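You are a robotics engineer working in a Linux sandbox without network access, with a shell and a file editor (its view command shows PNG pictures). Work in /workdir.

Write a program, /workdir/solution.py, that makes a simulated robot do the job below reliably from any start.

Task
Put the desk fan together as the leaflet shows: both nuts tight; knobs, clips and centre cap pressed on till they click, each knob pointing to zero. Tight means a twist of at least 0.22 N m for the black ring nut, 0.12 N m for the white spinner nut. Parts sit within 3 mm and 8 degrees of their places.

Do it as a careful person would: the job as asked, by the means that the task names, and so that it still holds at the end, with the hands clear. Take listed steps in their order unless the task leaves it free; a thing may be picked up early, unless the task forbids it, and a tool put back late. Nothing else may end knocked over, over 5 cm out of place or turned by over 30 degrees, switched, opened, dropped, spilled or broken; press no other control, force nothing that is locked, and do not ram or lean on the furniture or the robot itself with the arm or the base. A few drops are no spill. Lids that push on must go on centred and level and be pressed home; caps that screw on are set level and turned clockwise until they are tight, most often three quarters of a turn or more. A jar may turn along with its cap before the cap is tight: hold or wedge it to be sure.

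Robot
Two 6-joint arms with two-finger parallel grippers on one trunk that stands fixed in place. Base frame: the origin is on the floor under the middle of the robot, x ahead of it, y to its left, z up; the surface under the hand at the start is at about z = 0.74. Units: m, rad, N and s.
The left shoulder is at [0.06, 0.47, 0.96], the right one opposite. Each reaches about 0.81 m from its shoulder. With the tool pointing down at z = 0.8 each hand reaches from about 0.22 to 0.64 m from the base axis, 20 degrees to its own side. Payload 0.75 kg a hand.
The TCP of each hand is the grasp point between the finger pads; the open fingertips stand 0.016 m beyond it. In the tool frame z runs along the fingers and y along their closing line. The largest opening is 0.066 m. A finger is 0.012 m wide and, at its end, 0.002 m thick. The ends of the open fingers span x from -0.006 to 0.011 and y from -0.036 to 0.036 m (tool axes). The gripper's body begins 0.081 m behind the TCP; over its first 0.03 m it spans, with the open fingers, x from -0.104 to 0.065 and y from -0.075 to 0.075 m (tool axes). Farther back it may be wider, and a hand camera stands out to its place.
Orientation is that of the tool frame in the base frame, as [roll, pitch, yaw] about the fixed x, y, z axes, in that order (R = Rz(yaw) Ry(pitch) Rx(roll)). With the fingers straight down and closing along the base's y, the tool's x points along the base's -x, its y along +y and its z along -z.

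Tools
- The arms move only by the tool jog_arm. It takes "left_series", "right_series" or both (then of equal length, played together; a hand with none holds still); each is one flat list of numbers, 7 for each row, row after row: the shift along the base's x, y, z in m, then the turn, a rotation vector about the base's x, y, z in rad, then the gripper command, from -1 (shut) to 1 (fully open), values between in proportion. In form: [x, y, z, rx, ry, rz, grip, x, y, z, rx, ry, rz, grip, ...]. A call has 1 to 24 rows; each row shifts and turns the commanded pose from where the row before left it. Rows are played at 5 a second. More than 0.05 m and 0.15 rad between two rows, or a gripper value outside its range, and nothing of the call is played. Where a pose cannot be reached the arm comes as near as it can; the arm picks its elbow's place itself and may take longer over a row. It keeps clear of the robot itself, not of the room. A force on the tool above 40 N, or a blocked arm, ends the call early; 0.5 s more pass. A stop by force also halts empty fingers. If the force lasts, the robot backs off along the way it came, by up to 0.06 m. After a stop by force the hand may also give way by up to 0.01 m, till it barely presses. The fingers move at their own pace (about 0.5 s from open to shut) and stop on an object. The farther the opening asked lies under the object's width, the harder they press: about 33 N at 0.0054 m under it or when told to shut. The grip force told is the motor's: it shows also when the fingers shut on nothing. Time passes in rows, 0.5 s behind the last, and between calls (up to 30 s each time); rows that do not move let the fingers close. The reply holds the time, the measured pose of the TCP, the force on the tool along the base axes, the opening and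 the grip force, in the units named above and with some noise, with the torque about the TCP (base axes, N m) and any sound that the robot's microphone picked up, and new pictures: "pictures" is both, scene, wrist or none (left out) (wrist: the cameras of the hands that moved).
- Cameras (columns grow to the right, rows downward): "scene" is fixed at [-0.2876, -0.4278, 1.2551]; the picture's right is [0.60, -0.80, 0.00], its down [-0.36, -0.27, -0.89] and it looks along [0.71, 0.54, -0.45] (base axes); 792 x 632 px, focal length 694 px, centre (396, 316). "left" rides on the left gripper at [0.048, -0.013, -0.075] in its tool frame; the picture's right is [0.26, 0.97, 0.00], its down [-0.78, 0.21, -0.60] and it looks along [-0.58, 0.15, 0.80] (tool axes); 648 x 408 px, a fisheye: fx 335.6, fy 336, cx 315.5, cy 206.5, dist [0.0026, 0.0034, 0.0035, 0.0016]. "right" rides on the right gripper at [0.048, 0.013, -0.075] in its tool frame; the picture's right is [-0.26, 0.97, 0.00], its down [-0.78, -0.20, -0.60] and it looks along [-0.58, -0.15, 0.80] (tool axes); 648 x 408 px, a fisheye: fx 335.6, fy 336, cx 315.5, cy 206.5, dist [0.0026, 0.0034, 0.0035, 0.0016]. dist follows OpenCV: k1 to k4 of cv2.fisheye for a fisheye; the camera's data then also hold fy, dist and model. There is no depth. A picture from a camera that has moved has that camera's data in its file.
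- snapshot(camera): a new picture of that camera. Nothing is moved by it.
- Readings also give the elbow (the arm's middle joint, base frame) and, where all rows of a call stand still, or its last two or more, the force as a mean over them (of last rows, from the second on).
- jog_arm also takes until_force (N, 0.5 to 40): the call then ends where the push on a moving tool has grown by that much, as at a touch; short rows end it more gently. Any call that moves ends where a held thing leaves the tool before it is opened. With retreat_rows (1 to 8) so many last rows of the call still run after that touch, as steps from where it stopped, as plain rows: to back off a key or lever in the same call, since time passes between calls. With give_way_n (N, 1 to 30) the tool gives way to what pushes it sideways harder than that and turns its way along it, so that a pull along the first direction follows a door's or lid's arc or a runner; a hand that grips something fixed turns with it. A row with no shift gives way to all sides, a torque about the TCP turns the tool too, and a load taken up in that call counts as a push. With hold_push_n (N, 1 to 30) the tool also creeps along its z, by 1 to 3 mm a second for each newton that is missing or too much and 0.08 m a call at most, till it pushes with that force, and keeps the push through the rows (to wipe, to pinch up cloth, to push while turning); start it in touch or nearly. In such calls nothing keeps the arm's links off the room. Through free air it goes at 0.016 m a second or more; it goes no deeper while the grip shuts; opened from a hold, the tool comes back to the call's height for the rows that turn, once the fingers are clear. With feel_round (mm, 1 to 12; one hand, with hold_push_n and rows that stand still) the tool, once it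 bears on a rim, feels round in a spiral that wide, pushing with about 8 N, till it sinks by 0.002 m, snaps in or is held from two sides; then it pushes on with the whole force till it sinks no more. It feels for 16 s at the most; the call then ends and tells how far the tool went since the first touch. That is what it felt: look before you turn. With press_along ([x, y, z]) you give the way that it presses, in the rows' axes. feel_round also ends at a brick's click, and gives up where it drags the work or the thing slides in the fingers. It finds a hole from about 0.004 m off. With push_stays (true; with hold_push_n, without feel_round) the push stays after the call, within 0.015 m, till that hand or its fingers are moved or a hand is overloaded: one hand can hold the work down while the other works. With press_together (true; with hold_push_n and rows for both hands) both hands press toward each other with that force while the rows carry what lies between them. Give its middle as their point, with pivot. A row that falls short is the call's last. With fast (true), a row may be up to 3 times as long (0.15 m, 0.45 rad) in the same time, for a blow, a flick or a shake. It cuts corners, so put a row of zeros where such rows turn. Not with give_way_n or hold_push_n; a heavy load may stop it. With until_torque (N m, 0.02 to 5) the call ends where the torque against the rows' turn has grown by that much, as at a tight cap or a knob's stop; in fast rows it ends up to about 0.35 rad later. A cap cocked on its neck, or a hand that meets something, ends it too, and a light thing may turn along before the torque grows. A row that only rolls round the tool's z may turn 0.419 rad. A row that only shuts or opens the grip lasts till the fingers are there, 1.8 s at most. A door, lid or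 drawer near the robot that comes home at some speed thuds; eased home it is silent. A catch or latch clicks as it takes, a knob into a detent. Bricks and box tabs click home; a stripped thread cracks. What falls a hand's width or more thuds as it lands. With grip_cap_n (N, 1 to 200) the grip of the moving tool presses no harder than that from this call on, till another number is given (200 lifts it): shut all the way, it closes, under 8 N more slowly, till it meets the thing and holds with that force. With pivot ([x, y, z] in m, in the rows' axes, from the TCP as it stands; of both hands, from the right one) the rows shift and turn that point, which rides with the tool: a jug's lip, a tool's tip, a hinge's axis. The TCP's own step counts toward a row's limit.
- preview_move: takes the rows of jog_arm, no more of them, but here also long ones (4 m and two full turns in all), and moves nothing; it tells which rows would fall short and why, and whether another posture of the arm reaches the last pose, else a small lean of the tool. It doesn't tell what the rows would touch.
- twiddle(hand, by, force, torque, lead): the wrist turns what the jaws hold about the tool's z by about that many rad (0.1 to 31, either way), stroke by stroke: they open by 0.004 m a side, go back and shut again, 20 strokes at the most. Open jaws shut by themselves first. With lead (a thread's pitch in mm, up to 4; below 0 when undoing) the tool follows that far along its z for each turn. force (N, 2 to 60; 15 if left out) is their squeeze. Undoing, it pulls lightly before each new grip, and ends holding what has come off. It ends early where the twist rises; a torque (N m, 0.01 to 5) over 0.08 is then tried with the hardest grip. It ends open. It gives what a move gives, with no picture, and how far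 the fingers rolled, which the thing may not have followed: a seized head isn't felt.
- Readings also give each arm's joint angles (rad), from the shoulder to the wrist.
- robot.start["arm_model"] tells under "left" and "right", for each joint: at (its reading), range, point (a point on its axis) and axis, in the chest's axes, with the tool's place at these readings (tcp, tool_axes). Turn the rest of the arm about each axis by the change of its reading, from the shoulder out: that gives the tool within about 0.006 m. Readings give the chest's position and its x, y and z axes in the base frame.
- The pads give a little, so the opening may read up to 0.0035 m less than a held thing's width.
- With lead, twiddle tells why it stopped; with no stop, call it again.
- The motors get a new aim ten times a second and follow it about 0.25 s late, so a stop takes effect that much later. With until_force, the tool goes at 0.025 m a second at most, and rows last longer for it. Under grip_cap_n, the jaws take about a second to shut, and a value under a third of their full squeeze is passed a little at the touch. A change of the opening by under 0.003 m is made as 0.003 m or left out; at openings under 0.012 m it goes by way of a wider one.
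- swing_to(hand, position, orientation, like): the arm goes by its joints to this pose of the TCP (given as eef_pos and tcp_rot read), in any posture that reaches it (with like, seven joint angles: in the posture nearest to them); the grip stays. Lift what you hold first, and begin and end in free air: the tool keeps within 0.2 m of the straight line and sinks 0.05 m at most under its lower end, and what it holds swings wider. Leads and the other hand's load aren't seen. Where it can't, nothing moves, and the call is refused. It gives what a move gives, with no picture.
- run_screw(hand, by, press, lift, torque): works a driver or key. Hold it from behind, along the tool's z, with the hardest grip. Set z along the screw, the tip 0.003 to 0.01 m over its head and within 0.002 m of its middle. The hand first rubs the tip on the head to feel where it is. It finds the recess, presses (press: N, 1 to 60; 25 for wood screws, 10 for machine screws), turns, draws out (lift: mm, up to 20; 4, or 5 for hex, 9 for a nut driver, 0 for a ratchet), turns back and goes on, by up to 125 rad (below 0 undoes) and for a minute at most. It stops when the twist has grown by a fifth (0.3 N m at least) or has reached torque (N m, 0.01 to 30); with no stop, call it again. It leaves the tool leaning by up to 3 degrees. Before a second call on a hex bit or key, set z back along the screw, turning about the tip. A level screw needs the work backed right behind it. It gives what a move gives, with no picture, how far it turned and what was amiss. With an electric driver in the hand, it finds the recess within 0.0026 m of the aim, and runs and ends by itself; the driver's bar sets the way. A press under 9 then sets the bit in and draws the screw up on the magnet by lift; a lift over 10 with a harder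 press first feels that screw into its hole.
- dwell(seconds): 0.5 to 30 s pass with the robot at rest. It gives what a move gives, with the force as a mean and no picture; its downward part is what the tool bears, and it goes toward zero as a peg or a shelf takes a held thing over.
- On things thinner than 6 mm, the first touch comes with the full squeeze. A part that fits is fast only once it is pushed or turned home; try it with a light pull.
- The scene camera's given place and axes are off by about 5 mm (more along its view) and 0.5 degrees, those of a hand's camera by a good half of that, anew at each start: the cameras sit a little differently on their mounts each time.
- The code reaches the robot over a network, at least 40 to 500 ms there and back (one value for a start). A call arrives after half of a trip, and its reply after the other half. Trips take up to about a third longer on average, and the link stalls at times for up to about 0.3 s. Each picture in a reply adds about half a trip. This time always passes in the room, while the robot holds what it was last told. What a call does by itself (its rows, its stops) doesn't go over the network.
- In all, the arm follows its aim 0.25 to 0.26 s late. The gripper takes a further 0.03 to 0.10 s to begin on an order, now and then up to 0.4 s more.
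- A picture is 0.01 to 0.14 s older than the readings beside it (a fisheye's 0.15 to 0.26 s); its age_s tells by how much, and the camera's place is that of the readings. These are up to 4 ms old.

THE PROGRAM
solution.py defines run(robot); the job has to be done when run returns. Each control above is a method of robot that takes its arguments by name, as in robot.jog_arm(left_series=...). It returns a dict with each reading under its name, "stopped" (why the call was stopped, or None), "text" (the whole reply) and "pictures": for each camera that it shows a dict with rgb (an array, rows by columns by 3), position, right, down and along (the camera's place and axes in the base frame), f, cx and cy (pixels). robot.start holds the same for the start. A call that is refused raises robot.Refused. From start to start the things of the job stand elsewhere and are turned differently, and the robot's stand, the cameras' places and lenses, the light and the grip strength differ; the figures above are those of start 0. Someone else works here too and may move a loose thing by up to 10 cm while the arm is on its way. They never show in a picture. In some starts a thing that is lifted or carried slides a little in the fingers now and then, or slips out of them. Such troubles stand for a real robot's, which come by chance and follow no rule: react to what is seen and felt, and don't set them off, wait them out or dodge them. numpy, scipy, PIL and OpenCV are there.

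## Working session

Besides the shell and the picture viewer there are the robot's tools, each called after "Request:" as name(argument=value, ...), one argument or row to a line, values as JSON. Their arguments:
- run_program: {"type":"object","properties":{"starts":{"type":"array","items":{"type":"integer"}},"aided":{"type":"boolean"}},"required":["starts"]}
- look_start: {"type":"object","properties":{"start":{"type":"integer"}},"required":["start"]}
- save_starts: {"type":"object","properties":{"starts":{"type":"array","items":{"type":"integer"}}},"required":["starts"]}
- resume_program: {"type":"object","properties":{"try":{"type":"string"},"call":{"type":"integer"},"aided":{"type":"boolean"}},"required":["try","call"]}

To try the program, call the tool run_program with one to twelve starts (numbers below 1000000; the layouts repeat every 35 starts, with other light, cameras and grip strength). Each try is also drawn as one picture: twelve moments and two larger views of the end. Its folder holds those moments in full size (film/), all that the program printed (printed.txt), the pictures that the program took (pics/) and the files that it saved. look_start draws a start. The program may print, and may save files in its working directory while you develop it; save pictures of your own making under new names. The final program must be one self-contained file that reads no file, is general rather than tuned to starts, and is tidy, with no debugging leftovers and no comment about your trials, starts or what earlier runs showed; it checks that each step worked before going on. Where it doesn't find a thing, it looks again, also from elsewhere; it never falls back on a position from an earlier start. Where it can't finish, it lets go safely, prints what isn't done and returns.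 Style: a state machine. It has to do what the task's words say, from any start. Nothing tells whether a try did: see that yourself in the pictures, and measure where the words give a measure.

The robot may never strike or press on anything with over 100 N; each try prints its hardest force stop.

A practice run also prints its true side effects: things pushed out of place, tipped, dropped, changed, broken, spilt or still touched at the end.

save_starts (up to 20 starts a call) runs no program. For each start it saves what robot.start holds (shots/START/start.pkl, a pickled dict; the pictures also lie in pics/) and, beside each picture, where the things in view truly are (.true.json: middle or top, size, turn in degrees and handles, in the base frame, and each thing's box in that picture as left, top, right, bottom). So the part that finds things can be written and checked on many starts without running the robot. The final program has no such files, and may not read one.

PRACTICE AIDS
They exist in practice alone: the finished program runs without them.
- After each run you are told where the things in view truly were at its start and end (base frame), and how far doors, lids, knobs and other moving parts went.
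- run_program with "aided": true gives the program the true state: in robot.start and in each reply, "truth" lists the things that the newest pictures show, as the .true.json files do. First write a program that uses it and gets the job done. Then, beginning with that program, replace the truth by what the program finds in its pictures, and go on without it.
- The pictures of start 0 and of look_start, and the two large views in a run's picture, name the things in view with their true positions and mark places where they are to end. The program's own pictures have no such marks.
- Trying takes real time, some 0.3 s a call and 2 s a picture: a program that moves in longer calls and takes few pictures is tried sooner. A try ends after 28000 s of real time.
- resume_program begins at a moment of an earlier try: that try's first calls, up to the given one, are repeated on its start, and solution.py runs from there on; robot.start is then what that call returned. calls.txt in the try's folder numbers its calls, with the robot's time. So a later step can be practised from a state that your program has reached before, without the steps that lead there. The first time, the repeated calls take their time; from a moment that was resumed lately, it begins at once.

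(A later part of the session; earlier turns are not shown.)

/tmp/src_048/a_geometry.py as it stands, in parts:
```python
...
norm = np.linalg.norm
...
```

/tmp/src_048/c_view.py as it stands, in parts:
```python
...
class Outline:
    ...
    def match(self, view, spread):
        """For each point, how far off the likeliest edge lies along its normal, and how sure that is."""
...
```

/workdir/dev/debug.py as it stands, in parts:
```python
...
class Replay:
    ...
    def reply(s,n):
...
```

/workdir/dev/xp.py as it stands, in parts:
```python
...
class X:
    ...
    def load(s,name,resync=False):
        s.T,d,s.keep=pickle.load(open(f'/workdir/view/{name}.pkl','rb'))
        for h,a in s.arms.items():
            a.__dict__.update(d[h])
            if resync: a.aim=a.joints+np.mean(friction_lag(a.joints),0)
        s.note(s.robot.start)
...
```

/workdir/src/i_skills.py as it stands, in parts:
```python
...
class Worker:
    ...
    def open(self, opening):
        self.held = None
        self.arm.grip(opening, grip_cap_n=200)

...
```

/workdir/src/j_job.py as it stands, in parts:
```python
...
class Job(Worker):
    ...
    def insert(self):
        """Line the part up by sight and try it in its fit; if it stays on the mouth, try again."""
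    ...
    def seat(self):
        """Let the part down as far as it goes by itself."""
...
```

```bash
cd /workdir; awk -F'[][]' '$2>=672 && $2<=700' runs/048_start125/log.txt | cut -c1-230; echo; grep -n "PLAN clip" runs/048_start123/log.txt | tail -1; tail -75 runs/048_start123/log.txt | head -52 | cut -c1-230
```

```text
[673] == inspect t=1686 cpu=178
[674]   fan sup 0.71/94 d [-0.8  0.1 -0.5 -0.1  0.2  0.4]  
[674]   on fan sup 0.85/41 d [-0.4  0.3  0.   0.3  0.3 -0. ]  TRUE-seat [-0.4  1.3 -0.3] yaw 0 tilt 0
[674] == choose t=1688 cpu=178
[674] == approach t=1688 cpu=180
[675]   loose sup 0.94/62 d [ 1.5  3.1 -3.   0.4 -0.1  0. ] at [ 298.9 -206.4  744.9] yaw 0 tilt 0 TRUE [ 297. -205.  754.] yaw -156.0 tilt 0
[676]   loose sup 0.92/62 d [-1.6 -1.   2.7 -0.3  0.2 -0. ] at [ 297.3 -207.4  747.6] yaw 0 tilt 0 TRUE [ 297. -205.  754.] yaw -156.0 tilt 0
[676] == take t=1696 cpu=180
[682]   shut [ 3.3 -0.  20.6] F=[ 0.6  1.1 -0.4] gap=11.8 
[683]   held sup 0.75/24 d [ 0.2 -0.2  0.3 -0.3 -0.1 -0. ]  
[683] == offer t=1708 cpu=180
[684]   held sup 0.88/24 d [-0.   0.2 -0.3  0.1  0.1  0. ]  
[684]   fan sup 0.81/46 d [-1.1  0.1 -0.2  0.1 -0.1 -0.1] part-seat [ 2.6  3.3 15.3  0.3  0.5  0.3] TRUE-seat [ 2.4  2.2 16.7] yaw 0 tilt 1
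[684] == insert t=1714 cpu=180
[686]   held sup 0.80/24 d [-0.   0.1 -0.3  0.1  0.1  0. ]  
[686]   fan sup 0.82/39 d [-0.2 -0.1 -0.9  0.   0.   0.3] part-seat [ 0.7 -0.  16.9  0.1  0.1 -0.4] TRUE-seat [ 0.4 -0.8 17.7] yaw 0 tilt 0
[687]   aimed [-0.1  0.2  6.4  2.1 -3.9 -3.1] F=[11.3 14.2  0.1] gap=11.8 TRUE-seat [-0.6 -0.8 14.7] yaw 0 tilt 0
[688]   probed 0.8 F=[1.6 1.2 2.9] gap=11.8 TRUE-seat [0.4 0.2 3.7] yaw 0 tilt 0
[689]   held sup 0.64/26 d [-1.6  4.4  0.8 -1.1  0.7 -0. ]  
[689]   fan sup 0.69/33 d [-0.1 -0.  -0.7 -0.1 -0.   0.1] part-seat [-2.2  4.6  3.9 -0.9  0.3  0.4] TRUE-seat [0.4 0.2 3.7] yaw 0 tilt 0
[690]   held sup 0.84/23 d [ 1.6 -4.3 -0.8  0.8 -0.1 -0. ]  
[690]   fan sup 0.82/49 d [ 0.4 -0.5  1.  -0.  -0.  -0.6] part-seat [ 1.1  2.5 19.5  0.   0.1  0.8] TRUE-seat [ 1.4  2.2 20.7] yaw 0 tilt 1
[692]   held sup 0.84/23 d [-0.  -0.1  0.   0.  -0.1  0. ]  
[692]   fan sup 0.81/42 d [-0.3 -0.1 -0.2  0.  -0.   0.2] part-seat [ 0.1  0.6 16.8  0.1 -0.2 -0. ] TRUE-seat [ 0.4  0.2 17.7] yaw 0 tilt 1
[695]   aimed [ 0.2 -0.5  9.4  1.5  1.7  2.4] F=[ 1.3  0.6 -0.4] gap=11.8 TRUE-seat [ 0.4  0.2 18.7] yaw 0 tilt 0
[696]   probed 0.7 F=[1.6 1.4 2.6] gap=11.8 TRUE-seat [-0.6  0.2  3.7] yaw 0 tilt 0
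[697]   held sup 0.71/24 d [-1.7  4.4  0.8 -0.4 -0.3 -0. ]  
[697]   fan sup 0.69/32 d [-0.  -0.1  0.1 -0.  -0.   0.2] part-seat [-2.   4.8  3.1 -0.1 -0.2  0. ] TRUE-seat [-0.6  0.2  3.7] yaw 0 tilt 0
[698]   held sup 0.85/23 d [ 1.6 -4.3 -0.9  0.7  0.2  0. ]  
[698]   fan sup 0.83/41 d [ 0.1 -0.2 -0.  -0.   0.  -0.2] part-seat [-0.5  0.4 15.1  0.5 -0.   0.3] TRUE-seat [-0.6  0.2 16.7] yaw 0 tilt 0
[699]   held sup 0.85/23 d [ 0.  -0.   0.  -0.  -0.1 -0. ]  
[699]   fan sup 0.83/41 d [-0.1 -0.1 -0.5 -0.   0.   0. ] part-seat [-0.5  0.5 15.6  0.5 -0.1  0.3] TRUE-seat [-0.6  0.2 16.7] yaw 0 tilt 0

527:   PLAN clip left at [593.1  17. ] lean 40 cost 2.0 MOUNT [-59.6  59.6]
[798]   fan sup 0.68/144 d [-0.  -0.4 -0.  -0.2  0.1 -0.1] part-seat [ 1.1 -2.2 10.  -0.8  0.5  0.7] TRUE-seat [-0.4 -4.8  7.7] yaw 0 tilt 1
[799]   held sup 0.75/26 d [ 0.   0.   0.  -0.2  0.2 -0. ]  
[799]   fan sup 0.66/164 d [-0.5  0.4  0.2  0.1  0.  -0.1] part-seat [ 1.7 -3.6 23.4 -0.9  0.9  0.7] TRUE-seat [-0.4 -5.8 21.7] yaw 0 tilt 1
[801]   held sup 0.55/26 d [ 0.3  0.   0.1 -0.1 -0.   0. ]  
[801]   fan sup 0.64/162 d [ 0.4 -0.7  0.2 -0.3 -0.1  0.1] part-seat [ 0.5 -0.3 16.3 -0.1  0.   0.1] TRUE-seat [-1.4 -2.8 14.7] yaw 0 tilt 2
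[807]   aimed [-0.8  0.5  8.   4.1  3.9  1.1] F=[ 0.5  0.9 -0.9] gap=11.6 TRUE-seat [-3.4 -1.8 13.7] yaw 0 tilt 2
[808]   probed 7.9 F=[ 5.6 -1.2 12.2] gap=11.6 TRUE-seat [-1.4 -3.8  7.7] yaw 0 tilt 2
[809]   held sup 0.60/26 d [-0.4 -0.1 -0.1 -0.1  0.   0. ]  
[809]   fan sup 0.67/143 d [ 0.1 -0.1 -0.3  0.   0.1 -0.1] part-seat [ 0.3 -1.8 10.  -0.8  0.6  0.7] TRUE-seat [-1.4 -3.8  7.7] yaw 0 tilt 2
[810]   held sup 0.72/26 d [ 0.1  0.1  0.1 -0.1  0.1 -0. ]  
[810]   fan sup 0.66/165 d [ 0.2  0.5 -0.3  0.2 -0.1  0. ] part-seat [ 0.  -2.2 22.  -0.7  0.8  0.6] TRUE-seat [-1.4 -4.8 19.7] yaw 0 tilt 2
[812]   held sup 0.84/25 d [ 0.  -0.2 -0.1  0.1 -0.1  0. ]  
[812]   fan sup 0.68/145 d [ 0.1 -0.4  0.3 -0.1  0.   0. ] part-seat [-0.1  0.3 13.   0.4 -0.   0.2] TRUE-seat [-1.4 -1.8 10.7] yaw 0 tilt 3
[813]   aimed [ 0.4  0.9  6.6  9.8 -4.2 -3.7] F=[-0.9  0.8  0.2] gap=11.6 TRUE-seat [-0.4 -0.8 12.7] yaw 0 tilt 3
[814]   probed 6.2 F=[-0.5  2.7 11. ] gap=11.6 TRUE-seat [-1.4 -0.8  6.7] yaw 0 tilt 3
[815]   held sup 0.68/24 d [-0.2 -0.   0.7 -6.8  5.3  0.1]  
[815]   fan sup 0.71/127 d [ 0.2 -0.2 -0.2  0.  -0.   0.1] part-seat [ 0.3  1.3  8.8 -6.4  5.5 -0.2] TRUE-seat [-1.4 -0.8  6.7] yaw 0 tilt 3
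[816]   held sup 0.66/23 d [ 1.5  2.4  1.8  0.1 -0.2  0. ]  
[816]   fan sup 0.66/165 d [-0.3  0.7  0.1  0.2 -0.  -0.3] part-seat [ 2.7  3.5 24.3 -6.4  5.1  0.2] TRUE-seat [-0.4 -1.8 20.7] yaw 0 tilt 3
[818]   held sup 0.85/26 d [-2.1 -3.6 -3.8  3.  -1.3  0. ]  
[818]   fan sup 0.69/133 d [ 0.5 -0.7  0.4 -0.3 -0.   0.3] part-seat [-1.9 -4.2 13.4  3.1 -1.1 -0.5] TRUE-seat [-2.4 -5.8 12.7] yaw 0 tilt 11
[820]   aimed [-0.5 -0.4  7.6  1.8 -0.6 -1.5] F=[ 3.7 -2.4  0.5] gap=11.6 TRUE-seat [-1.4 -0.8 14.7] yaw 0 tilt 8
[821]   probed 5.1 F=[ 2.4  0.8 11.6] gap=11.6 TRUE-seat [-1.4 -1.8  6.7] yaw 0 tilt 8
[822]   held sup 0.67/26 d [-0.3 -0.2 -0.1  0.1 -0.1  0. ]  
[822]   fan sup 0.72/110 d [ 0.1 -1.   0.1 -0.4  0.  -0.1] part-seat [-0.8 -0.8  7.2  0.2  0.1  0.1] TRUE-seat [-1.4 -1.8  6.7] yaw 0 tilt 8
[823]   held sup 0.74/26 d [ 0.3 -0.2 -0.   0.1 -0.   0. ]  
[823]   fan sup 0.70/143 d [-0.1 -0.1  0.2 -0.1  0.  -0.1] part-seat [ 0.3 -0.7 18.6  0.5 -0.2  0.2] TRUE-seat [-0.4 -0.8 17.7] yaw 0 tilt 8
[825]   held sup 0.78/26 d [-0.  -0.   0.   0.  -0.1  0. ]  
[825]   fan sup 0.71/135 d [-0.2  0.4 -0.1  0.1  0.  -0. ] part-seat [-0.2 -0.1 14.8  0.1 -0.  -0. ] TRUE-seat [-0.4 -0.8 13.7] yaw 0 tilt 8
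[825]   aimed [-0.3 -0.2  7.   1.7 -0.3 -0.6] F=[ 1.3 -1.3  3.5] gap=11.6 TRUE-seat [-0.4 -0.8 13.7] yaw 0 tilt 8
[826]   probed 0.7 F=[ 0.8 -0.8  5.8] gap=11.6 TRUE-seat [-0.4 -0.8  1.7] yaw 0 tilt 7
[827]   held sup 0.30/23 d [-1.2  0.5  0.5 -0.1 -0.1  0. ]  
[827]   fan sup 0.82/80 d [-0.3  0.  -0.4  0.2  0.  -0.1] part-seat [-0.1 -0.2  2.7 -0.3  0.2  0. ] TRUE-seat [-0.4 -0.8  1.7] yaw 0 tilt 7
[828]   seated 0.8 F=[ 4.3 -1.8 10.9] gap=11.6 TRUE-seat [-0.4 -0.8  1.7] yaw 0 tilt 7
[828] == press t=1913 cpu=234
[829]   bear 4 F=[-6.4  4.3  7.8] gap=11.6 
[830]   bear 8 F=[ 3.8 -1.5 16.2] gap=11.6 
[831]   bear 12 F=[-0.1  0.8 19.7] gap=11.6 
[832] !! heard: snap
[832]   bear 16 F=[-2.9  2.4 24. ] gap=11.6 
[834] == inspect t=1922 cpu=234
[835]   fan sup 0.65/154 d [ 0.3  1.4 -0.3  0.3 -0.2  0.1]  
[835]   on fan sup 0.61/41 d [ 0.3 -0.5  0.   0.1  0.4 -0. ]  TRUE-seat [-0.4 -0.8 -0.3] yaw 0 tilt 0
[835] == choose t=1923 cpu=235
   PLAN centre cap right at [ 391.2 -356.1] lean 10 cost 0.5 MOUNT [0. 0.]
[836] == rehearse t=1929 cpu=235
[837]   fan sup 0.68/126 d [ 1.1  0.1 -1.7 -0.9  0.   0.1]  
[837] == approach t=1934 cpu=235
[838]   loose sup 0.78/180 d [-1.2  1.5  0.7 -0.3  0.1  0. ] at [ 390.  -354.6  748.8] yaw 0 tilt 0 TRUE [ 383. -360.  755.] yaw 107.0 tilt 0
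[839]   loose sup 0.74/180 d [-0.4  0.2  0.5  0.2  0.1  0. ] at [ 389.5 -354.4  749.3] yaw 0 tilt 0 TRUE [ 383. -360.  755.] yaw 107.0 tilt 0
[839] == take t=1942 cpu=236
[843]   shut [ 3.9 -0.9 19.4] F=[-0.7  0.1  0.9] gap=36.7 
```

```bash
cd /workdir; cat > dev/t_press.py <<'EOF'
import sys,re,glob,pickle,numpy as np
np.set_printoptions(precision=1,suppress=True,linewidth=200)
out={}
for d in sorted(sum((glob.glob(f'/workdir/runs/{r}_*') for r in sys.argv[1:]),[])):
    R={}
    with open(d+'/rec.pkl','rb') as f:
        while True:
            try: e=pickle.load(f); R[e[0]]=e
            except Exception: break
    kind=arm=None; n0=None; seq=None
    for l in open(d+'/log.txt'):
        if 'PLAN' in l: kind=l.split()[1]; arm='left' if ' left ' in l else 'right'
        m=re.match(r'\[(\d+)\]',l)
        if not m: continue
        n=int(m.group(1))
        if '== ' in l: st=l.split('== ')[1].split()[0]; seq=None
        if ' bear ' in l:
            if seq is None: seq=[]; p0=np.array(R[n-1][3][arm+'_eef_pos']); out.setdefault((kind,st),[]).append((d[-12:],n,seq)); last=p0
            p=np.array(R[n][3][arm+'_eef_pos']); seq.append((np.linalg.norm((p-p0)[:2])*1e3,(p0-p)[2]*1e3,(last-p)[2]*1e3)); last=p
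for k,v in out.items():
    A=np.array([np.max(s,0) for _,_,s in v]); print(k,len(v),'side',np.percentile(A[:,0],[50,90,100]),'sink',np.percentile(A[:,1],[50,90,100]),'step',np.percentile(A[:,2],[50,90,100]))
    for (d,n,s),a in zip(v,A):
        if a[0]>4.5 or a[1]>8: print('   ',d,n,np.array(s)[:,:2].ravel())
EOF
python dev/t_press.py 046 047 048
cat > dev/t_shade.py <<'EOF'
import sys,re,glob,numpy as np
for f in sorted(sum((glob.glob(f'/workdir/runs/{r}_*/log.txt') for r in sys.argv[1:]),[])):
    L=open(f).read().split('\n'); kind=''
    for i,l in enumerate(L):
        if 'PLAN' in l: kind=l.split()[1]
        if ' held sup' in l and kind in('clip','speed','timer','centre','spacer','ring','spinner'):
            d=np.array(l.split('d [')[1].split(']')[0].split(),float)
            if np.linalg.norm(d[:3])>2.2 or np.linalg.norm(d[3:5])>4.5:
                print(f.split('/')[3][:12],kind,'SHADED' if 'probed' in L[i-1] or 'felt' in L[i-1] else '',l[:62].replace('  ',' '),'|',re.sub(r'\s+',' ',L[i+1].split('part-seat')[-1])[:90] if 'part-seat' in L[i+1] else '')
EOF
python dev/t_shade.py 046 047 048 | grep -v "048_start125\|048_start130" | cut -c1-200
```

```text
046_start108 spacer  [518]  held sup 0.79/106 d [ 0.4 1.  2.9 0.8 -0.1 -0. ]  | 
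046_start108 clip SHADED [758]  held sup 0.58/34 d [-2.8 3.4 1.2 -1.9 -0.  0. ]  |  [-3.2 3. 3.1 -2. 0.1 -0.3] TRUE-seat [-0.6 -0.7 1.7] yaw 0 tilt 1
046_start108 clip  [759]  held sup 0.84/24 d [ 2.9 -3.4 -0.9 1.1 -0. -0. ]  |  [ 0.2 0.6 15.6 -0.9 -0. 0. ] TRUE-seat [-0.6 0.3 14.7] yaw 0 tilt 1
046_start108 clip  [808]  held sup 0.89/27 d [ 1. -1.5 2.4 1.4 0.5 -0. ]  | 
046_start108 clip  [832]  held sup 0.91/38 d [ 0.9 0.9 2. -0.6 0.3 0. ]  | 
046_start109 speed  [186]  held sup 0.71/79 d [-1.3 -0.5 2.2 -1.1 0.3 -3.1]  | 
046_start109 clip  [692]  held sup 0.70/26 d [ 2.9 3.3 1.1 -1.3 0. -0. ]  |  [ 3.2 3.2 16.3 -1.5 -0.1 -0.1] TRUE-seat [-0.1 -0.4 14.7] yaw 0 tilt 1
046_start109 clip  [698]  held sup 0.68/25 d [-2.9 -3.1 -1.  0. -1.7 -0. ]  |  [-2.8 -2.6 13.1 0.2 -1.8 0.1] TRUE-seat [-3.1 -3.4 13.7] yaw 0 tilt 3
046_start110 clip  [788]  held sup 0.93/27 d [-1.4 1.2 1.9 -1.5 -0.6 0. ]  | 
046_start110 clip SHADED [808]  held sup 0.64/27 d [ 2.1 1.6 1.8 0.1 0.6 -0. ]  |  [2. 3. 9.9 0. 1.3 0.1] TRUE-seat [-0.4 0.2 6.7] yaw 0 tilt 3
046_start110 clip  [812]  held sup 0.85/28 d [-1.4 -1.3 -1.2 0.6 -0.4 -0. ]  | 
046_start111 speed  [115]  held sup 0.83/86 d [ 0.7 -2.  0.6 -0.4 0.6 -0.4]  | 
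046_start111 spinner  [181]  held sup 0.54/53 d [ 1.1 1.8 0.9 -1. -1.  0. ]  | 
046_start111 clip  [195]  held sup 0.89/39 d [-2.3 0.7 -0.3 0.4 1.7 0. ]  | 
046_start111 spacer  [389]  held sup 0.69/108 d [ 0.1 2.1 1.2 0.2 -1.1 0. ]  | 
046_start112 speed  [97]  held sup 0.62/83 d [-0.7 -0.5 -2.2 -1.1 0.1 2.4]  |  [-2.8 1.5 16.3 -0.5 -0.4 2.5] TRUE-seat [-3.2 1.5 14.5] yaw 1 tilt 1
046_start112 spacer  [380]  held sup 0.78/98 d [-1.1 2.  2.2 0.5 0.7 -0. ]  | 
046_start112 clip  [582]  held sup 0.81/29 d [ 0.6 1.1 -3.8 0.7 0.8 0. ]  |  [-1.8 1.7 15.8 1.1 0.9 0.1] TRUE-seat [-1.9 -0.1 18.7] yaw 0 tilt 1
046_start112 clip SHADED [681]  held sup 0.69/27 d [ 2.  2.6 -2.4 -0.8 -0.4 -0. ]  |  [ 4.7 5.8 0.2 0.1 -0.5 -0.6] TRUE-seat [ 0.2 -0.6 3.7] yaw 0 tilt 1
046_start112 clip SHADED [707]  held sup 0.70/27 d [-1.6 -2.8 2.6 -0.4 -1.2 -0. ]  |  [-0.6 -1.2 4.4 0.3 -1.3 -0.2] TRUE-seat [ 0.2 -0.6 2.7] yaw 0 tilt 1
046_start113 clip  [801]  held sup 0.84/34 d [ 1. -1.1 2.1 1.6 0.5 0. ]  | 
046_start114 spacer SHADED [429]  held sup 0.84/61 d [-0.2 0.3 -0.8 -6.  2. -0.2]  |  [-0.7 1. 31.2 -6.8 2.3 -0.2] TRUE-seat [ 0. 0.6 32.3] yaw 0 tilt 4
046_start114 clip  [648]  held sup 0.86/24 d [1.4 1.7 0.3 0.3 0.1 0. ]  | 
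046_start114 clip  [710]  held sup 0.93/30 d [ 0.1 1.4 2. -0.6 -0.2 -0. ]  | 
046_start114 clip  [736]  held sup 0.84/31 d [ 0.4 -1.9 1.7 1.9 1. -0. ]  | 
046_start114 clip  [758]  held sup 0.92/27 d [ 0.2 0.8 2.7 -0.6 -0.2 -0. ]  | 
047_start120 clip  [624]  held sup 0.89/32 d [ 0.4 -1.4 1.7 1.5 0.3 0. ]  | 
047_start121 clip  [684]  held sup 0.89/28 d [ 0.1 0.6 2.3 -0.6 -0.2 0. ]  | 
047_start122 clip  [628]  held sup 0.92/29 d [ 0.9 -1.7 2.  1.4 0.7 -0. ]  | 
047_start122 clip  [649]  held sup 0.89/28 d [ 0.1 0.8 2.2 -0.5 -0.2 0. ]  | 
047_start122 clip SHADED [668]  held sup 0.55/27 d [-2.7 1.3 2.8 -1.2 -1.2 -0. ]  |  [-2.3 0.3 11.6 -1.5 -2.2 -0.5] TRUE-seat [ 2.6 -1.6 6.7] yaw 0 tilt 7
047_start122 clip  [669]  held sup 0.74/29 d [ 0.3 0.7 -1.1 8.3 7.  0.1]  |  [-1.9 1.6 20.8 6.8 5.1 -0.7] TRUE-seat [ 2.6 -1.6 17.7] yaw 0 tilt 8
047_start124 clip  [663]  held sup 0.86/28 d [ 1.9 -0.8 2.  1.4 1. -0. ]  | 
047_start124 clip  [682]  held sup 0.90/28 d [-0.1 0.9 2.4 -0.9 -0.2 0. ]  | 
047_start127 clip  [592]  held sup 0.97/24 d [ 2.1 -0.3 1.5 0.1 0.2 0. ]  | 
047_start130 speed  [128]  held sup 0.76/90 d [-4.  0.2 0.5 0.5 0.8 1.1]  | 
047_start135 clip  [744]  held sup 0.94/27 d [-0.2 -3.4 1.9 1.7 -0.1 -0.2]  | 
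047_start137 clip  [596]  held sup 0.74/25 d [ 0.7 0.5 -3.5 0.8 0.4 -0. ]  |  [ 0.4 -2.2 17.1 1.1 0.4 0.3] TRUE-seat [-0.5 -2.8 19.7] yaw 0 tilt 1
048_start116 spacer  [371]  held sup 0.57/101 d [-1.2 -0.4 2.  0.6 -0.4 0. ]  | 
048_start116 clip  [656]  held sup 0.88/29 d [ 1.3 -1.4 2.1 1.2 0.8 -0. ]  | 
048_start116 clip SHADED [687]  held sup 0.76/33 d [-1.2 -0.7 -0.1 -4.4 7.5 -0.2]  |  [-1.5 -1.3 6.9 -4.7 6.9 -0.6] TRUE-seat [-1.5 -0.9 6.7] yaw 0 tilt 1
048_start117 clip  [725]  held sup 0.91/31 d [ 0.3 1.6 1.8 -1.7 -0.4 0. ]  | 
048_start118 clip  [696]  held sup 0.89/30 d [ 1.3 -1.6 1.7 2.  1.3 -0. ]  | 
048_start119 speed  [141]  held sup 0.63/81 d [-1.7 1.1 1. -0.7 -3.1 -0.7]  | 
048_start123 clip  [755]  held sup 0.83/30 d [ 0.9 -1.3 2.3 1.8 0.9 -0. ]  | 
048_start123 clip  [775]  held sup 0.93/25 d [-1.3 1.4 2.5 -0.9 -1.3 0. ]  | 
048_start123 clip SHADED [815]  held sup 0.68/24 d [-0.2 -0.  0.7 -6.8 5.3 0.1]  |  [ 0.3 1.3 8.8 -6.4 5.5 -0.2] TRUE-seat [-1.4 -0.8 6.7] yaw 0 tilt 3
048_start123 clip  [816]  held sup 0.66/23 d [ 1.5 2.4 1.8 0.1 -0.2 0. ]  |  [ 2.7 3.5 24.3 -6.4 5.1 0.2] TRUE-seat [-0.4 -1.8 20.7] yaw 0 tilt 3
048_start123 clip  [818]  held sup 0.85/26 d [-2.1 -3.6 -3.8 3. -1.3 0. ]  |  [-1.9 -4.2 13.4 3.1 -1.1 -0.5] TRUE-seat [-2.4 -5.8 12.7] yaw 0 tilt 11
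048_start126 clip  [646]  held sup 0.89/27 d [ 1.1 -0.7 1.8 0.6 0.3 0. ]  | 
048_start126 clip  [701]  held sup 0.70/36 d [-0.4 -0.8 0.3 -6.6 6.1 -0.3]  |  [-0.7 -0.4 12.4 -6.2 6.5 -0.5] TRUE-seat [-0.4 0.8 10.7] yaw 0 tilt 2Traceback (most recent call last):
  File "/workdir/dev/t_press.py", line 18, in <module>
    if seq is None: seq=[]; p0=np.array(R[n-1][3][arm+'_eef_pos']); out.setdefault((kind,st),[]).append((d[-12:],n,seq)); last=p0
                                        ~~~~~~~~~^^^^^^^^^^^^^^^^
KeyError: 'right_eef_pos'
```

```bash
cd /workdir; sed -i "s/p0=np.array(R\[n-1\]\[3\]\[arm+'_eef_pos'\])/p0=np.array(next(R[k][3] for k in (n-1,n-2,n-3) if arm+'_eef_pos' in R[k][3])[arm+'_eef_pos'])/" dev/t_press.py; python dev/t_press.py 046 047 048
cat > dev/t_bias.py <<'EOF'
"""est - true of the held part against its seat at the look before each first probe; inward, sideways, up"""
import sys,re,glob,numpy as np
np.set_printoptions(precision=1,suppress=True,linewidth=200)
rows=[]
for f in sorted(sum((glob.glob(f'/workdir/runs/{r}_*/log.txt') for r in sys.argv[2:]),[])):
    L=open(f).read().split('\n'); on=False
    for i,l in enumerate(L):
        if 'PLAN' in l:
            on=sys.argv[1] in l and 'MOUNT' in l
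            if on: lean=float(l.split('lean')[1].split()[0]); seat=np.array(l.split('MOUNT [')[1].strip(' ]').split(),float); arm=' left ' in l
        if 'stand [' in l and 'things' in l: yaw=np.radians(float(l.split(']')[1].split()[0]))
        if on and 'part-seat' in l and 'TRUE-seat' in l: last=l
        if on and ' probed ' in l:
            on=False
            e=np.array(last.split('part-seat [')[1].split(']')[0].split(),float)[:3]-np.array(last.split('TRUE-seat [')[1].split(']')[0].split(),float)
            c,s=np.cos(yaw),np.sin(yaw); inw=-np.array([c*seat[0]-s*seat[1],s*seat[0]+c*seat[1]])/max(np.linalg.norm(seat),1e-9)
            rows.append((lean,arm,e[:2]@inw,e[1]*inw[0]-e[0]*inw[1],e[2],float(l.split('probed')[1].split()[0])>3.5))
A=np.array(rows)
for arm in (0,1):
  for lo,hi in ((-40,5),(5,15),(15,35),(35,60)):
    B=A[(A[:,0]>lo)&(A[:,0]<hi)&(A[:,1]==arm)]
    if len(B): print('left' if arm else 'right',lo,hi,len(B),'mean',B[:,2:5].mean(0),'sd',B[:,2:5].std(0),'miss',B[:,5].mean().round(2))
print(np.corrcoef(A[:,2:5].T))
EOF
python dev/t_bias.py clip 046 047 048
```

```text
('speed', 'press') 24 side [0.5 1.1 1.6] sink [1.6 2.8 4. ] step [1.1 1.9 2.8]
('timer', 'press') 24 side [0.5 1.1 1.3] sink [1.3 1.8 4.6] step [0.9 1.3 2.9]
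('timer', 'tap') 8 side [1.6 2.4 3.4] sink [1.3 1.7 1.9] step [0.8 1.2 1.2]
('clip', 'press') 76 side [0.4 1.7 5.5] sink [2.  4.  7.4] step [1.2 2.3 4. ]
    047_start124 737 [0.1 0.2 0.  0.4 0.4 0.6 2.1 1.1 5.5 3.5]
('centre', 'press') 19 side [0.5 0.7 1.6] sink [1.7 3.1 3.6] step [1.1 1.7 1.9]
('clip', 'tap') 7 side [1.  2.6 4.3] sink [1.4 2.  2. ] step [0.7 0.8 0.9]
('speed', 'tap') 4 side [0.9 1.6 1.8] sink [1.3 1.6 1.7] step [1. 1. 1.]
right -40 5 16 mean [ 0.5  0.2 -0.5] sd [1.2 0.7 1.2] miss 0.25
right 5 15 22 mean [ 0.7  0.  -1. ] sd [0.5 0.6 0.6] miss 0.05
right 15 35 4 mean [-1.2  0.3  0.4] sd [1.  0.7 1.3] miss 0.5
left -40 5 5 mean [ 0.3 -0.4  0.2] sd [0.6 0.8 0.5] miss 0.0
left 5 15 5 mean [ 0.3  0.2 -0.4] sd [0.2 0.4 0.3] miss 0.0
left 15 35 19 mean [-0.2  0.1  1.1] sd [0.9 0.7 0.9] miss 0.47
left 35 60 5 mean [-1.3 -0.   1.8] sd [1.1 0.3 0.4] miss 0.6
[[ 1.   0.  -0.4]
 [ 0.   1.  -0.1]
 [-0.4 -0.1  1. ]]
```

```bash
cd /workdir; sed -n 60,167p src/c_view.py
```

```text
    plain = (looks == ANY).reshape((-1,) + (1,) * (fall.ndim - 1))
    return np.where(plain | (fall > 0), strength, 0)


class Outline:
    """The edges of a body as they should lie in a picture.  `blockers` are (body, pose) pairs."""

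    def __init__(self, view, body, where, blockers=()):
        points, tangents, outward, looks = body.edges(inverse(where)[:3, 3])
        points = apply(where, points)
        seen = view.sees(view.project(points))
        for other, other_where in blockers:
            back = inverse(other_where)
            seen[seen] = ~other.hides(apply(back, points[seen]), back[:3, 3], 1.0 * MM)
        self.points, self.looks = points[seen], looks[seen]
        self.pixels = view.project(self.points)
        self.slopes = np.stack([view.project(self.points + 1e-5 * axis) - self.pixels for axis in np.eye(3)], 2) / 1e-5
        tangents, outward = (np.einsum("nij,nj->ni", self.slopes, v[seen] @ where[:3, :3].T) for v in (tangents, outward))
        normals = tangents[:, ::-1] * [1, -1] / np.maximum(norm(tangents, axis=1), 1e-9)[:, None]
        self.normals = normals * np.where((normals * outward).sum(1) < 0, -1, 1)[:, None]

    def __len__(self):
        return len(self.points)

    def profiles(self, view, reach, step=0.5):
        """Offsets along the normals, in pixels, and the edge strength at each."""
        span = round(1 / step)
        offsets = np.arange(-round(reach / step) - span, round(reach / step) + span + 1) * step
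        colours = view.colours(self.pixels[:, None] + offsets[:, None] * self.normals[:, None])
        return offsets[span:-span], edge_strength(colours[:, :-2 * span], colours[:, 2 * span:], self.looks)

    def match(self, view, spread):
        """For each point, how far off the likeliest edge lies along its normal, and how sure that is."""
        offsets, strength = self.profiles(view, 2.5 * spread + 1)
        before, middle, after = strength[:, :-2], strength[:, 1:-1], strength[:, 2:]
        sure = np.where((middle > before) & (middle >= after), middle ** 2 / (middle ** 2 + 1.5), 0)
        best = np.argmax(sure * np.exp(-0.5 * (offsets[1:-1] / (1.5 * spread)) ** 2), axis=1)
        pick = np.arange(len(self)), best
        curve = np.minimum(before[pick] - 2 * middle[pick] + after[pick], -1e-6)
        shift = np.clip(0.5 * (before[pick] - after[pick]) / curve, -1, 1)
        return offsets[1:-1][best] + shift * (offsets[1] - offsets[0]), sure[pick]

    def jacobian(self, origin):
        """How the points move along their normals for a step of the body in the camera's frame."""
        by_shift = np.einsum("ni,nij->nj", self.normals, self.slopes)
        return np.c_[by_shift, np.cross(self.points - origin, by_shift)]


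CHANCE = 0.3  # the support that an outline may get from edges which are not its own


class Fit:
    """A pose in the camera's frame, its covariance, and the share of the edges that bear it out."""

    def __init__(self, where, covariance=None, support=0.0, count=0):
        self.where, self.covariance, self.support, self.count = where, covariance, support, count
        self.merit = (support - CHANCE) * count


def spread_of(shift, twist, axes=None):
    """Covariance of a pose from standard deviations along the given axes."""
    frame = np.kron(np.eye(2), np.eye(3) if axes is None else axes)
    return frame @ np.diag(np.r_[np.resize(shift, 3), np.resize(twist, 3)] ** 2) @ frame.T


def fit_edges(view, body, where, expected, covariance, blockers=(), spreads=(4, 3, 2, 1.5, 1, 0.8, 0.8)):
    """Draw the body's pose onto the picture's edges, held by what is expected of it."""
    prior = np.linalg.inv(covariance)
    fit = Fit(where, covariance)
    for spread in spreads:
        outline = Outline(view, body, where, blockers)
        if len(outline) < 8:
            return Fit(where, covariance)
        offsets, sure = outline.match(view, spread)
        jacobian = outline.jacobian(where[:3, 3])
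        wanted = difference(expected, where)
        step = np.zeros(6)
        for _ in range(4):
            misses = offsets - jacobian @ step
            weights = sure / (1 + (misses / spread) ** 2) ** 2 / max(spread, 1.0) ** 2
            information = jacobian.T @ (jacobian * weights[:, None]) + prior
            step = np.linalg.solve(information, jacobian.T @ (weights * offsets) + prior @ wanted)
        where = nudged(where, step)
        support = float(np.mean(sure * np.exp(-0.5 * (offsets - jacobian @ step) ** 2)))
        fit = Fit(where, np.linalg.inv(information), support, len(outline))
    return fit


def slide(view, body, where, reach, blockers=()):
    """Search the picture round a pose for the best match of the body's outline, by turning the
    camera.  Returns the score and the pose."""
    outline = Outline(view, body, where, blockers)
    if len(outline) < 8:
        return 0.0, where
    chosen = np.unique(np.linspace(0, len(outline) - 1, 160).astype(int))
    stride = max(1.5, reach / 12)
    line = np.arange(-math.ceil(reach / stride), math.ceil(reach / stride) + 1) * stride
    shifts = np.stack(np.meshgrid(line, line), -1).reshape(-1, 2)
    pixels = outline.pixels[chosen, None] + shifts
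    across = outline.normals[chosen, None] * (0.6 + 0.6 * stride)
    strength = edge_strength(view.colours(pixels - across), view.colours(pixels + across), outline.looks[chosen])
    scores = (strength ** 2 / (strength ** 2 + 6)).mean(0)
    best = np.argmax(scores)
    middle = outline.pixels.mean(0)
    swing = turn_between(view.rays(middle), view.rays(middle + shifts[best]))
    return float(scores[best]), pose(rotation=swing) @ where
```

```bash
cd /workdir; grep -n "^\[77[0-9]\]\|^\[78[0-9]\]\|^\[79[0-5]\]" runs/048_start123/log.txt | grep "loose\|held\|PLAN" | cut -c1-120 | head; cat > /tmp/z.py <<'EOF'
import sys,os; sys.path.insert(0,'/workdir/dev')
import debug,cv2,numpy as np
r=debug.Replay('runs/048_start123',0,10**9); ims=[]
for n in map(int,sys.argv[1:]):
    d=r.reply(n); p=list(d['pictures'].values())[0]; im=p['rgb'][:,:,::-1]
    ov=cv2.imread(f'runs/048_start123/ov/{n:04d}.jpg'); m=(ov[:,:,2]>200)&(ov[:,:,1]<50)&(ov[:,:,0]<50); y,x=np.nonzero(m); cx,cy=int(np.median(x)/2),int(np.median(y)/2)
    a=(255*(im[cy-40:cy+40,cx-40:cx+40]/255.)**0.6).astype(np.uint8)
    ims.append(np.vstack([cv2.resize(a,None,fx=4.5,fy=4.5,interpolation=cv2.INTER_CUBIC),cv2.resize(ov[2*cy-80:2*cy+80,2*cx-80:2*cx+80],None,fx=2.25,fy=2.25)]))
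cv2.imwrite('view/c.jpg',np.hstack(ims))
EOF
python /tmp/z.py 749 755 775 799 2>&1 | tail -3
```

```text
533:[775]   held sup 0.93/25 d [-1.3  1.4  2.5 -0.9 -1.3  0. ]  
535:[777]   held sup 0.64/25 d [ 0.3 -0.2  0.  -0.1  0.1 -0. ]  
538:[780]   held sup 0.49/26 d [ 0.   0.5  0.1 -0.2  0.1  0. ]  
542:[791]   held sup 0.60/25 d [-0.2  0.   0.1 -0.2  0.1  0. ]  
544:[792]   held sup 0.72/26 d [-0.1 -0.2 -0.1  0.   0.2 -0. ]  
546:[794]   held sup 0.58/25 d [ 0.1 -0.   0.  -0.  -0.   0. ]  
                          ~~~~~~~~~~^^^^^^^^^^^^^^^^^^^^^^^^^^^^^^^^^^^^^^^^^^^^^^^^^^^^
cv2.error: OpenCV(4.12.0) /io/opencv/modules/imgproc/src/resize.cpp:4208: error: (-215:Assertion failed) !ssize.empty() in function 'resize'
```

View /workdir/view/c.jpg

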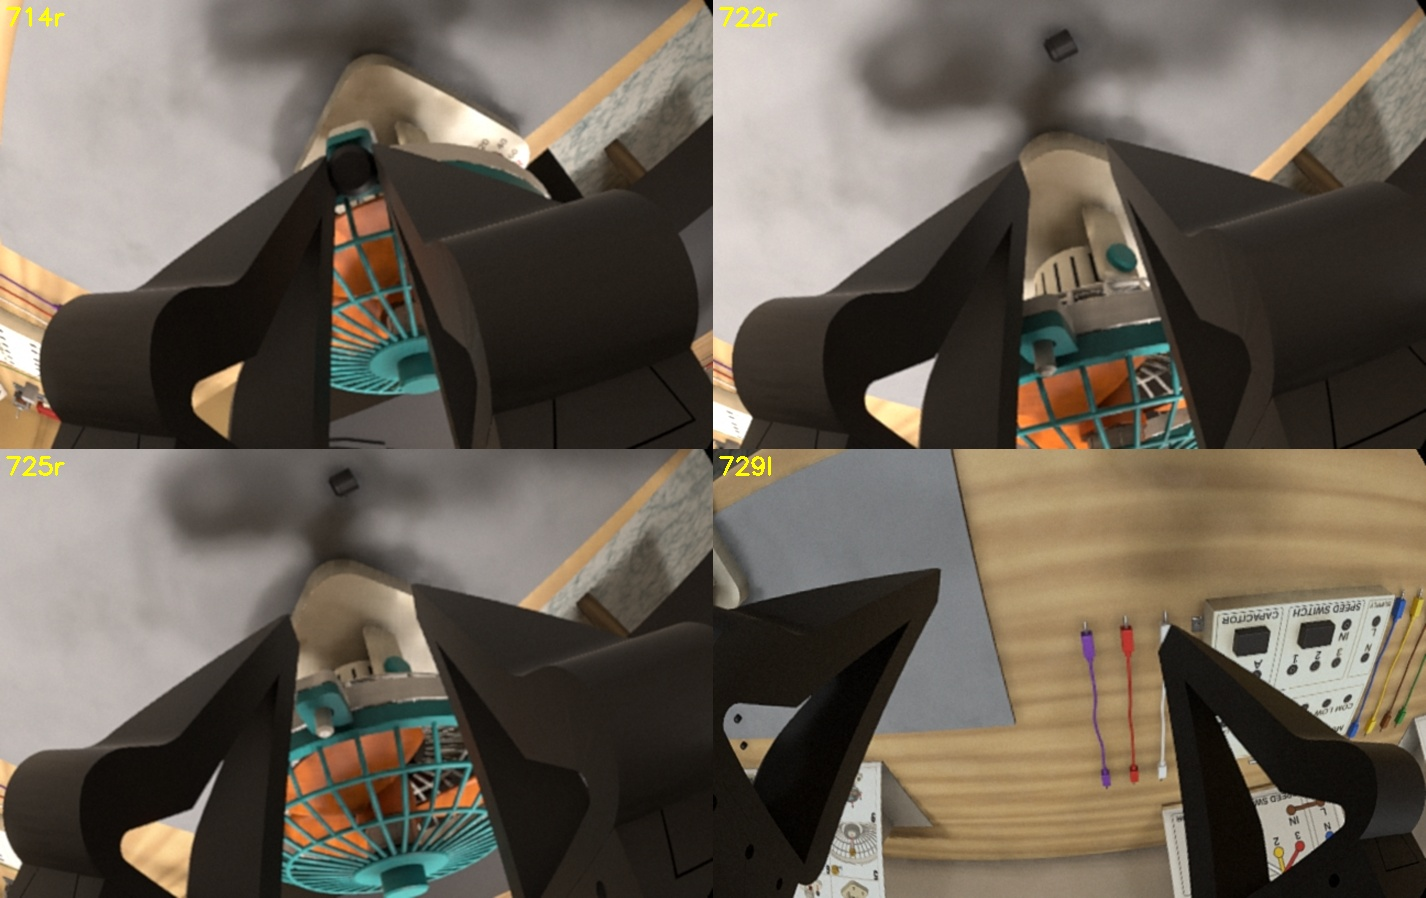

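```bash
cd /workdir; cat > /tmp/z.py <<'EOF'
import sys,os; sys.path.insert(0,'/workdir/dev')
import debug,cv2,numpy as np
r=debug.Replay('runs/048_start123',0,10**9); ims=[]
for n in map(int,sys.argv[1:]):
    d=r.reply(n); p=list(d['pictures'].values())[0]; im=p['rgb'][:,:,::-1]
    ov=cv2.imread(f'runs/048_start123/ov/{n:04d}.jpg'); cx,cy=(312,150)
    a=(255*(im[cy-40:cy+40,cx-40:cx+40]/255.)**0.6).astype(np.uint8)
    ims.append(np.vstack([cv2.resize(a,None,fx=4.5,fy=4.5,interpolation=cv2.INTER_CUBIC),cv2.resize(ov[2*cy-80:2*cy+80,2*cx-80:2*cx+80],None,fx=2.25,fy=2.25)]))
cv2.imwrite('view/c.jpg',np.hstack(ims))
EOF
python /tmp/z.py 755 775 777 799 2>&1 | tail -3; sed -n 1,120p src/b_shapes.py
```

```text
from a_geometry import *  # BUILD-DROP

# ----------------------------------------------------------------------------------------------
# Shapes: a body is a list of solids, each a rounded rectangle drawn out along its own z.
# ----------------------------------------------------------------------------------------------

# What lies on the inner side of an edge.  ANY marks a crease, where either side may be lighter.
ANY, LIGHT, DARK, TEAL, WARM = range(5)


def rounded_outline(a, b, radius, count):
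    """Points and outward normals, evenly spread round a rounded rectangle of half sides a, b."""
    core = np.array([a - radius, b - radius])
    arc = radius * math.pi / 2
    lengths = np.array([2 * core[1], arc, 2 * core[0], arc] * 2)
    ends = np.r_[0, np.cumsum(lengths)]
    way = (np.arange(count) + 0.5) / count * ends[-1]
    angle = np.interp(way, ends, np.repeat(np.arange(5), 2)[:9] * math.pi / 2)
    corners = core * [[1, -1], [1, 1], [1, 1], [-1, 1], [-1, 1], [-1, -1], [-1, -1], [1, -1], [1, -1]]
    normals = np.c_[np.cos(angle), np.sin(angle)]
    centres = np.c_[np.interp(way, ends, corners[:, 0]), np.interp(way, ends, corners[:, 1])]
    return centres + radius * normals, normals


def lifted(flat, z):
    return np.c_[flat, np.full(len(flat), z)]


class Solid:
    """Sizes are given in millimetres.  `shows` names the edges that can be seen in a picture:
    t top outline, c its near part (a crease), b bottom outline, s sides, h top of the hole.
    One that is not solid is a painted mark."""

    def __init__(self, outline, z, look=LIGHT, shows="tcbs", at=None, hole=None, pitch=2.5,
                 solid=True):
        self.outline = np.resize(np.array(outline, float), 3) * MM
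        self.hole = None if hole is None else np.resize(np.array(hole, float), 3) * MM
        self.z = np.array(z, float) * MM
        self.look, self.shows, self.solid = look, shows, solid
        self.at = np.eye(4) if at is None else at
        self.to_local = inverse(self.at)
        a, b, radius = self.outline
        count = 4 * max(3, round((4 * (a + b) - 1.72 * radius) / (4 * pitch * MM)))
        self.rim = rounded_outline(a, b, radius, count)
        self.bore = None if hole is None else rounded_outline(*self.hole, count)
        steps = max(2, round((z[1] - z[0]) / pitch))
        self.heights = np.interp((np.arange(steps) + 0.5) / steps, [0, 1], self.z)

    def edges(self, eye):
        """Points, tangents, outward directions, looks and visibility of the edges seen from eye."""
        eye = apply(self.to_local, eye)
        flat, normal = self.rim
        near = np.einsum("ij,ij->i", eye[:2] - flat, normal) > 0
        tangent = lifted(normal[:, ::-1] * [-1, 1], 0)
        rows = []
        for z, sense, name in ((self.z[1], 1, "t"), (self.z[0], -1, "b")):
            if name in self.shows:
                face_seen = (eye[2] - z) * sense > 0
                crease = near & face_seen & self.solid
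                seen = (near & self.solid | face_seen) & (~crease | ("c" in self.shows))
                rows.append((lifted(flat, z), tangent, lifted(normal, sense),
                             np.where(crease, ANY, self.look), seen))
        if "s" in self.shows:
            for side in (1, -1):
                foot, outward = self.contour(eye, side)
                count = len(self.heights)
                rows.append((np.c_[np.tile(foot, (count, 1)), self.heights], np.tile(UP, (count, 1)),
                             np.tile(np.r_[outward, 0], (count, 1)), np.full(count, self.look),
                             np.ones(count, bool)))
        if "h" in self.shows:
            flat, normal = self.bore
            far = np.einsum("ij,ij->i", eye[:2] - flat, normal) < 0
            rows.append((lifted(flat, self.z[1]), lifted(normal[:, ::-1] * [-1, 1], 0), lifted(-normal, 1),
                         np.full(len(flat), ANY), (~far | ("c" in self.shows)) & (eye[2] > self.z[1])))
        points, tangents, outward, looks, seen = (np.concatenate(column) for column in zip(*rows))
        rotation = self.at[:3, :3].T
        return apply(self.at, points), tangents @ rotation, outward @ rotation, looks, seen

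    def contour(self, eye, side):
        """Where a ray from the eye grazes the side wall, and the wall's normal there."""
        radius = self.outline[2]
        corners = (self.outline[:2] - radius) * np.array([[1, 1], [1, -1], [-1, 1], [-1, -1]])
        offset = corners - eye[:2]
        ahead = heading(-eye)
        grazing = (side * wrap(np.arctan2(offset[:, 1], offset[:, 0]) - ahead)
                   + np.arcsin(np.minimum(1, radius / np.maximum(norm(offset, axis=1), 1e-9))))
        best = np.argmax(grazing)
        outward = along(ahead + side * (grazing[best] + math.pi / 2))[:2]
        return corners[best] + radius * outward, outward

    def hides(self, points, eye, margin):
        """Which points lie behind this solid, grown by the margin, as seen from the eye."""
        points, eye = apply(self.to_local, points), apply(self.to_local, eye)
        ray = eye - points
        rise = np.where(np.abs(ray[:, 2]) < 1e-9, 1e-9, ray[:, 2])
        low, high = (self.z[0] - margin - points[:, 2]) / rise, (self.z[1] + margin - points[:, 2]) / rise
        enter, leave = np.maximum(np.minimum(low, high), 0), np.minimum(np.maximum(low, high), 1)
        first = points[:, :2] + ray[:, :2] * enter[:, None]
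        last = points[:, :2] + ray[:, :2] * leave[:, None]
        core, radius = self.outline[:2] - self.outline[2], self.outline[2] + margin
        hit = enter < leave
        across = ray[:, 1::-1] * [1, -1]
        for axis in (across, -across, first - np.clip(first, -core, core), last - np.clip(last, -core, core)):
            nearest = np.minimum((first * axis).sum(1), (last * axis).sum(1))
            hit &= nearest <= np.abs(axis) @ core + max(radius, 1e-5) * norm(axis, axis=1)
        if self.hole is not None:
            core, radius = self.hole[:2] - self.hole[2], max(self.hole[2] - margin, 1e-5)
            hit &= np.maximum(norm(first - np.clip(first, -core, core), axis=1),
                              norm(last - np.clip(last, -core, core), axis=1)) > radius
        return hit

    def skin(self, step):
        """Points spread over the solid's surface."""
        a, b, radius = self.outline
        depth = min(a, b) if self.hole is None else a - self.hole[0]
        rings = [(0.0, z) for z in np.linspace(*self.z, 2 + int(np.ptp(self.z) / step))]
        rings += [(inset, self.z[1]) for inset in np.arange(depth - 0.1 * MM, step / 2, -2 * step)]
        return apply(self.at, np.concatenate([
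            lifted(rounded_outline(a - inset, b - inset, max(radius - inset, 0), 4 + int(3.5 * (a + b - 2 * inset) / step))[0], z)
            for inset, z in rings]))
```

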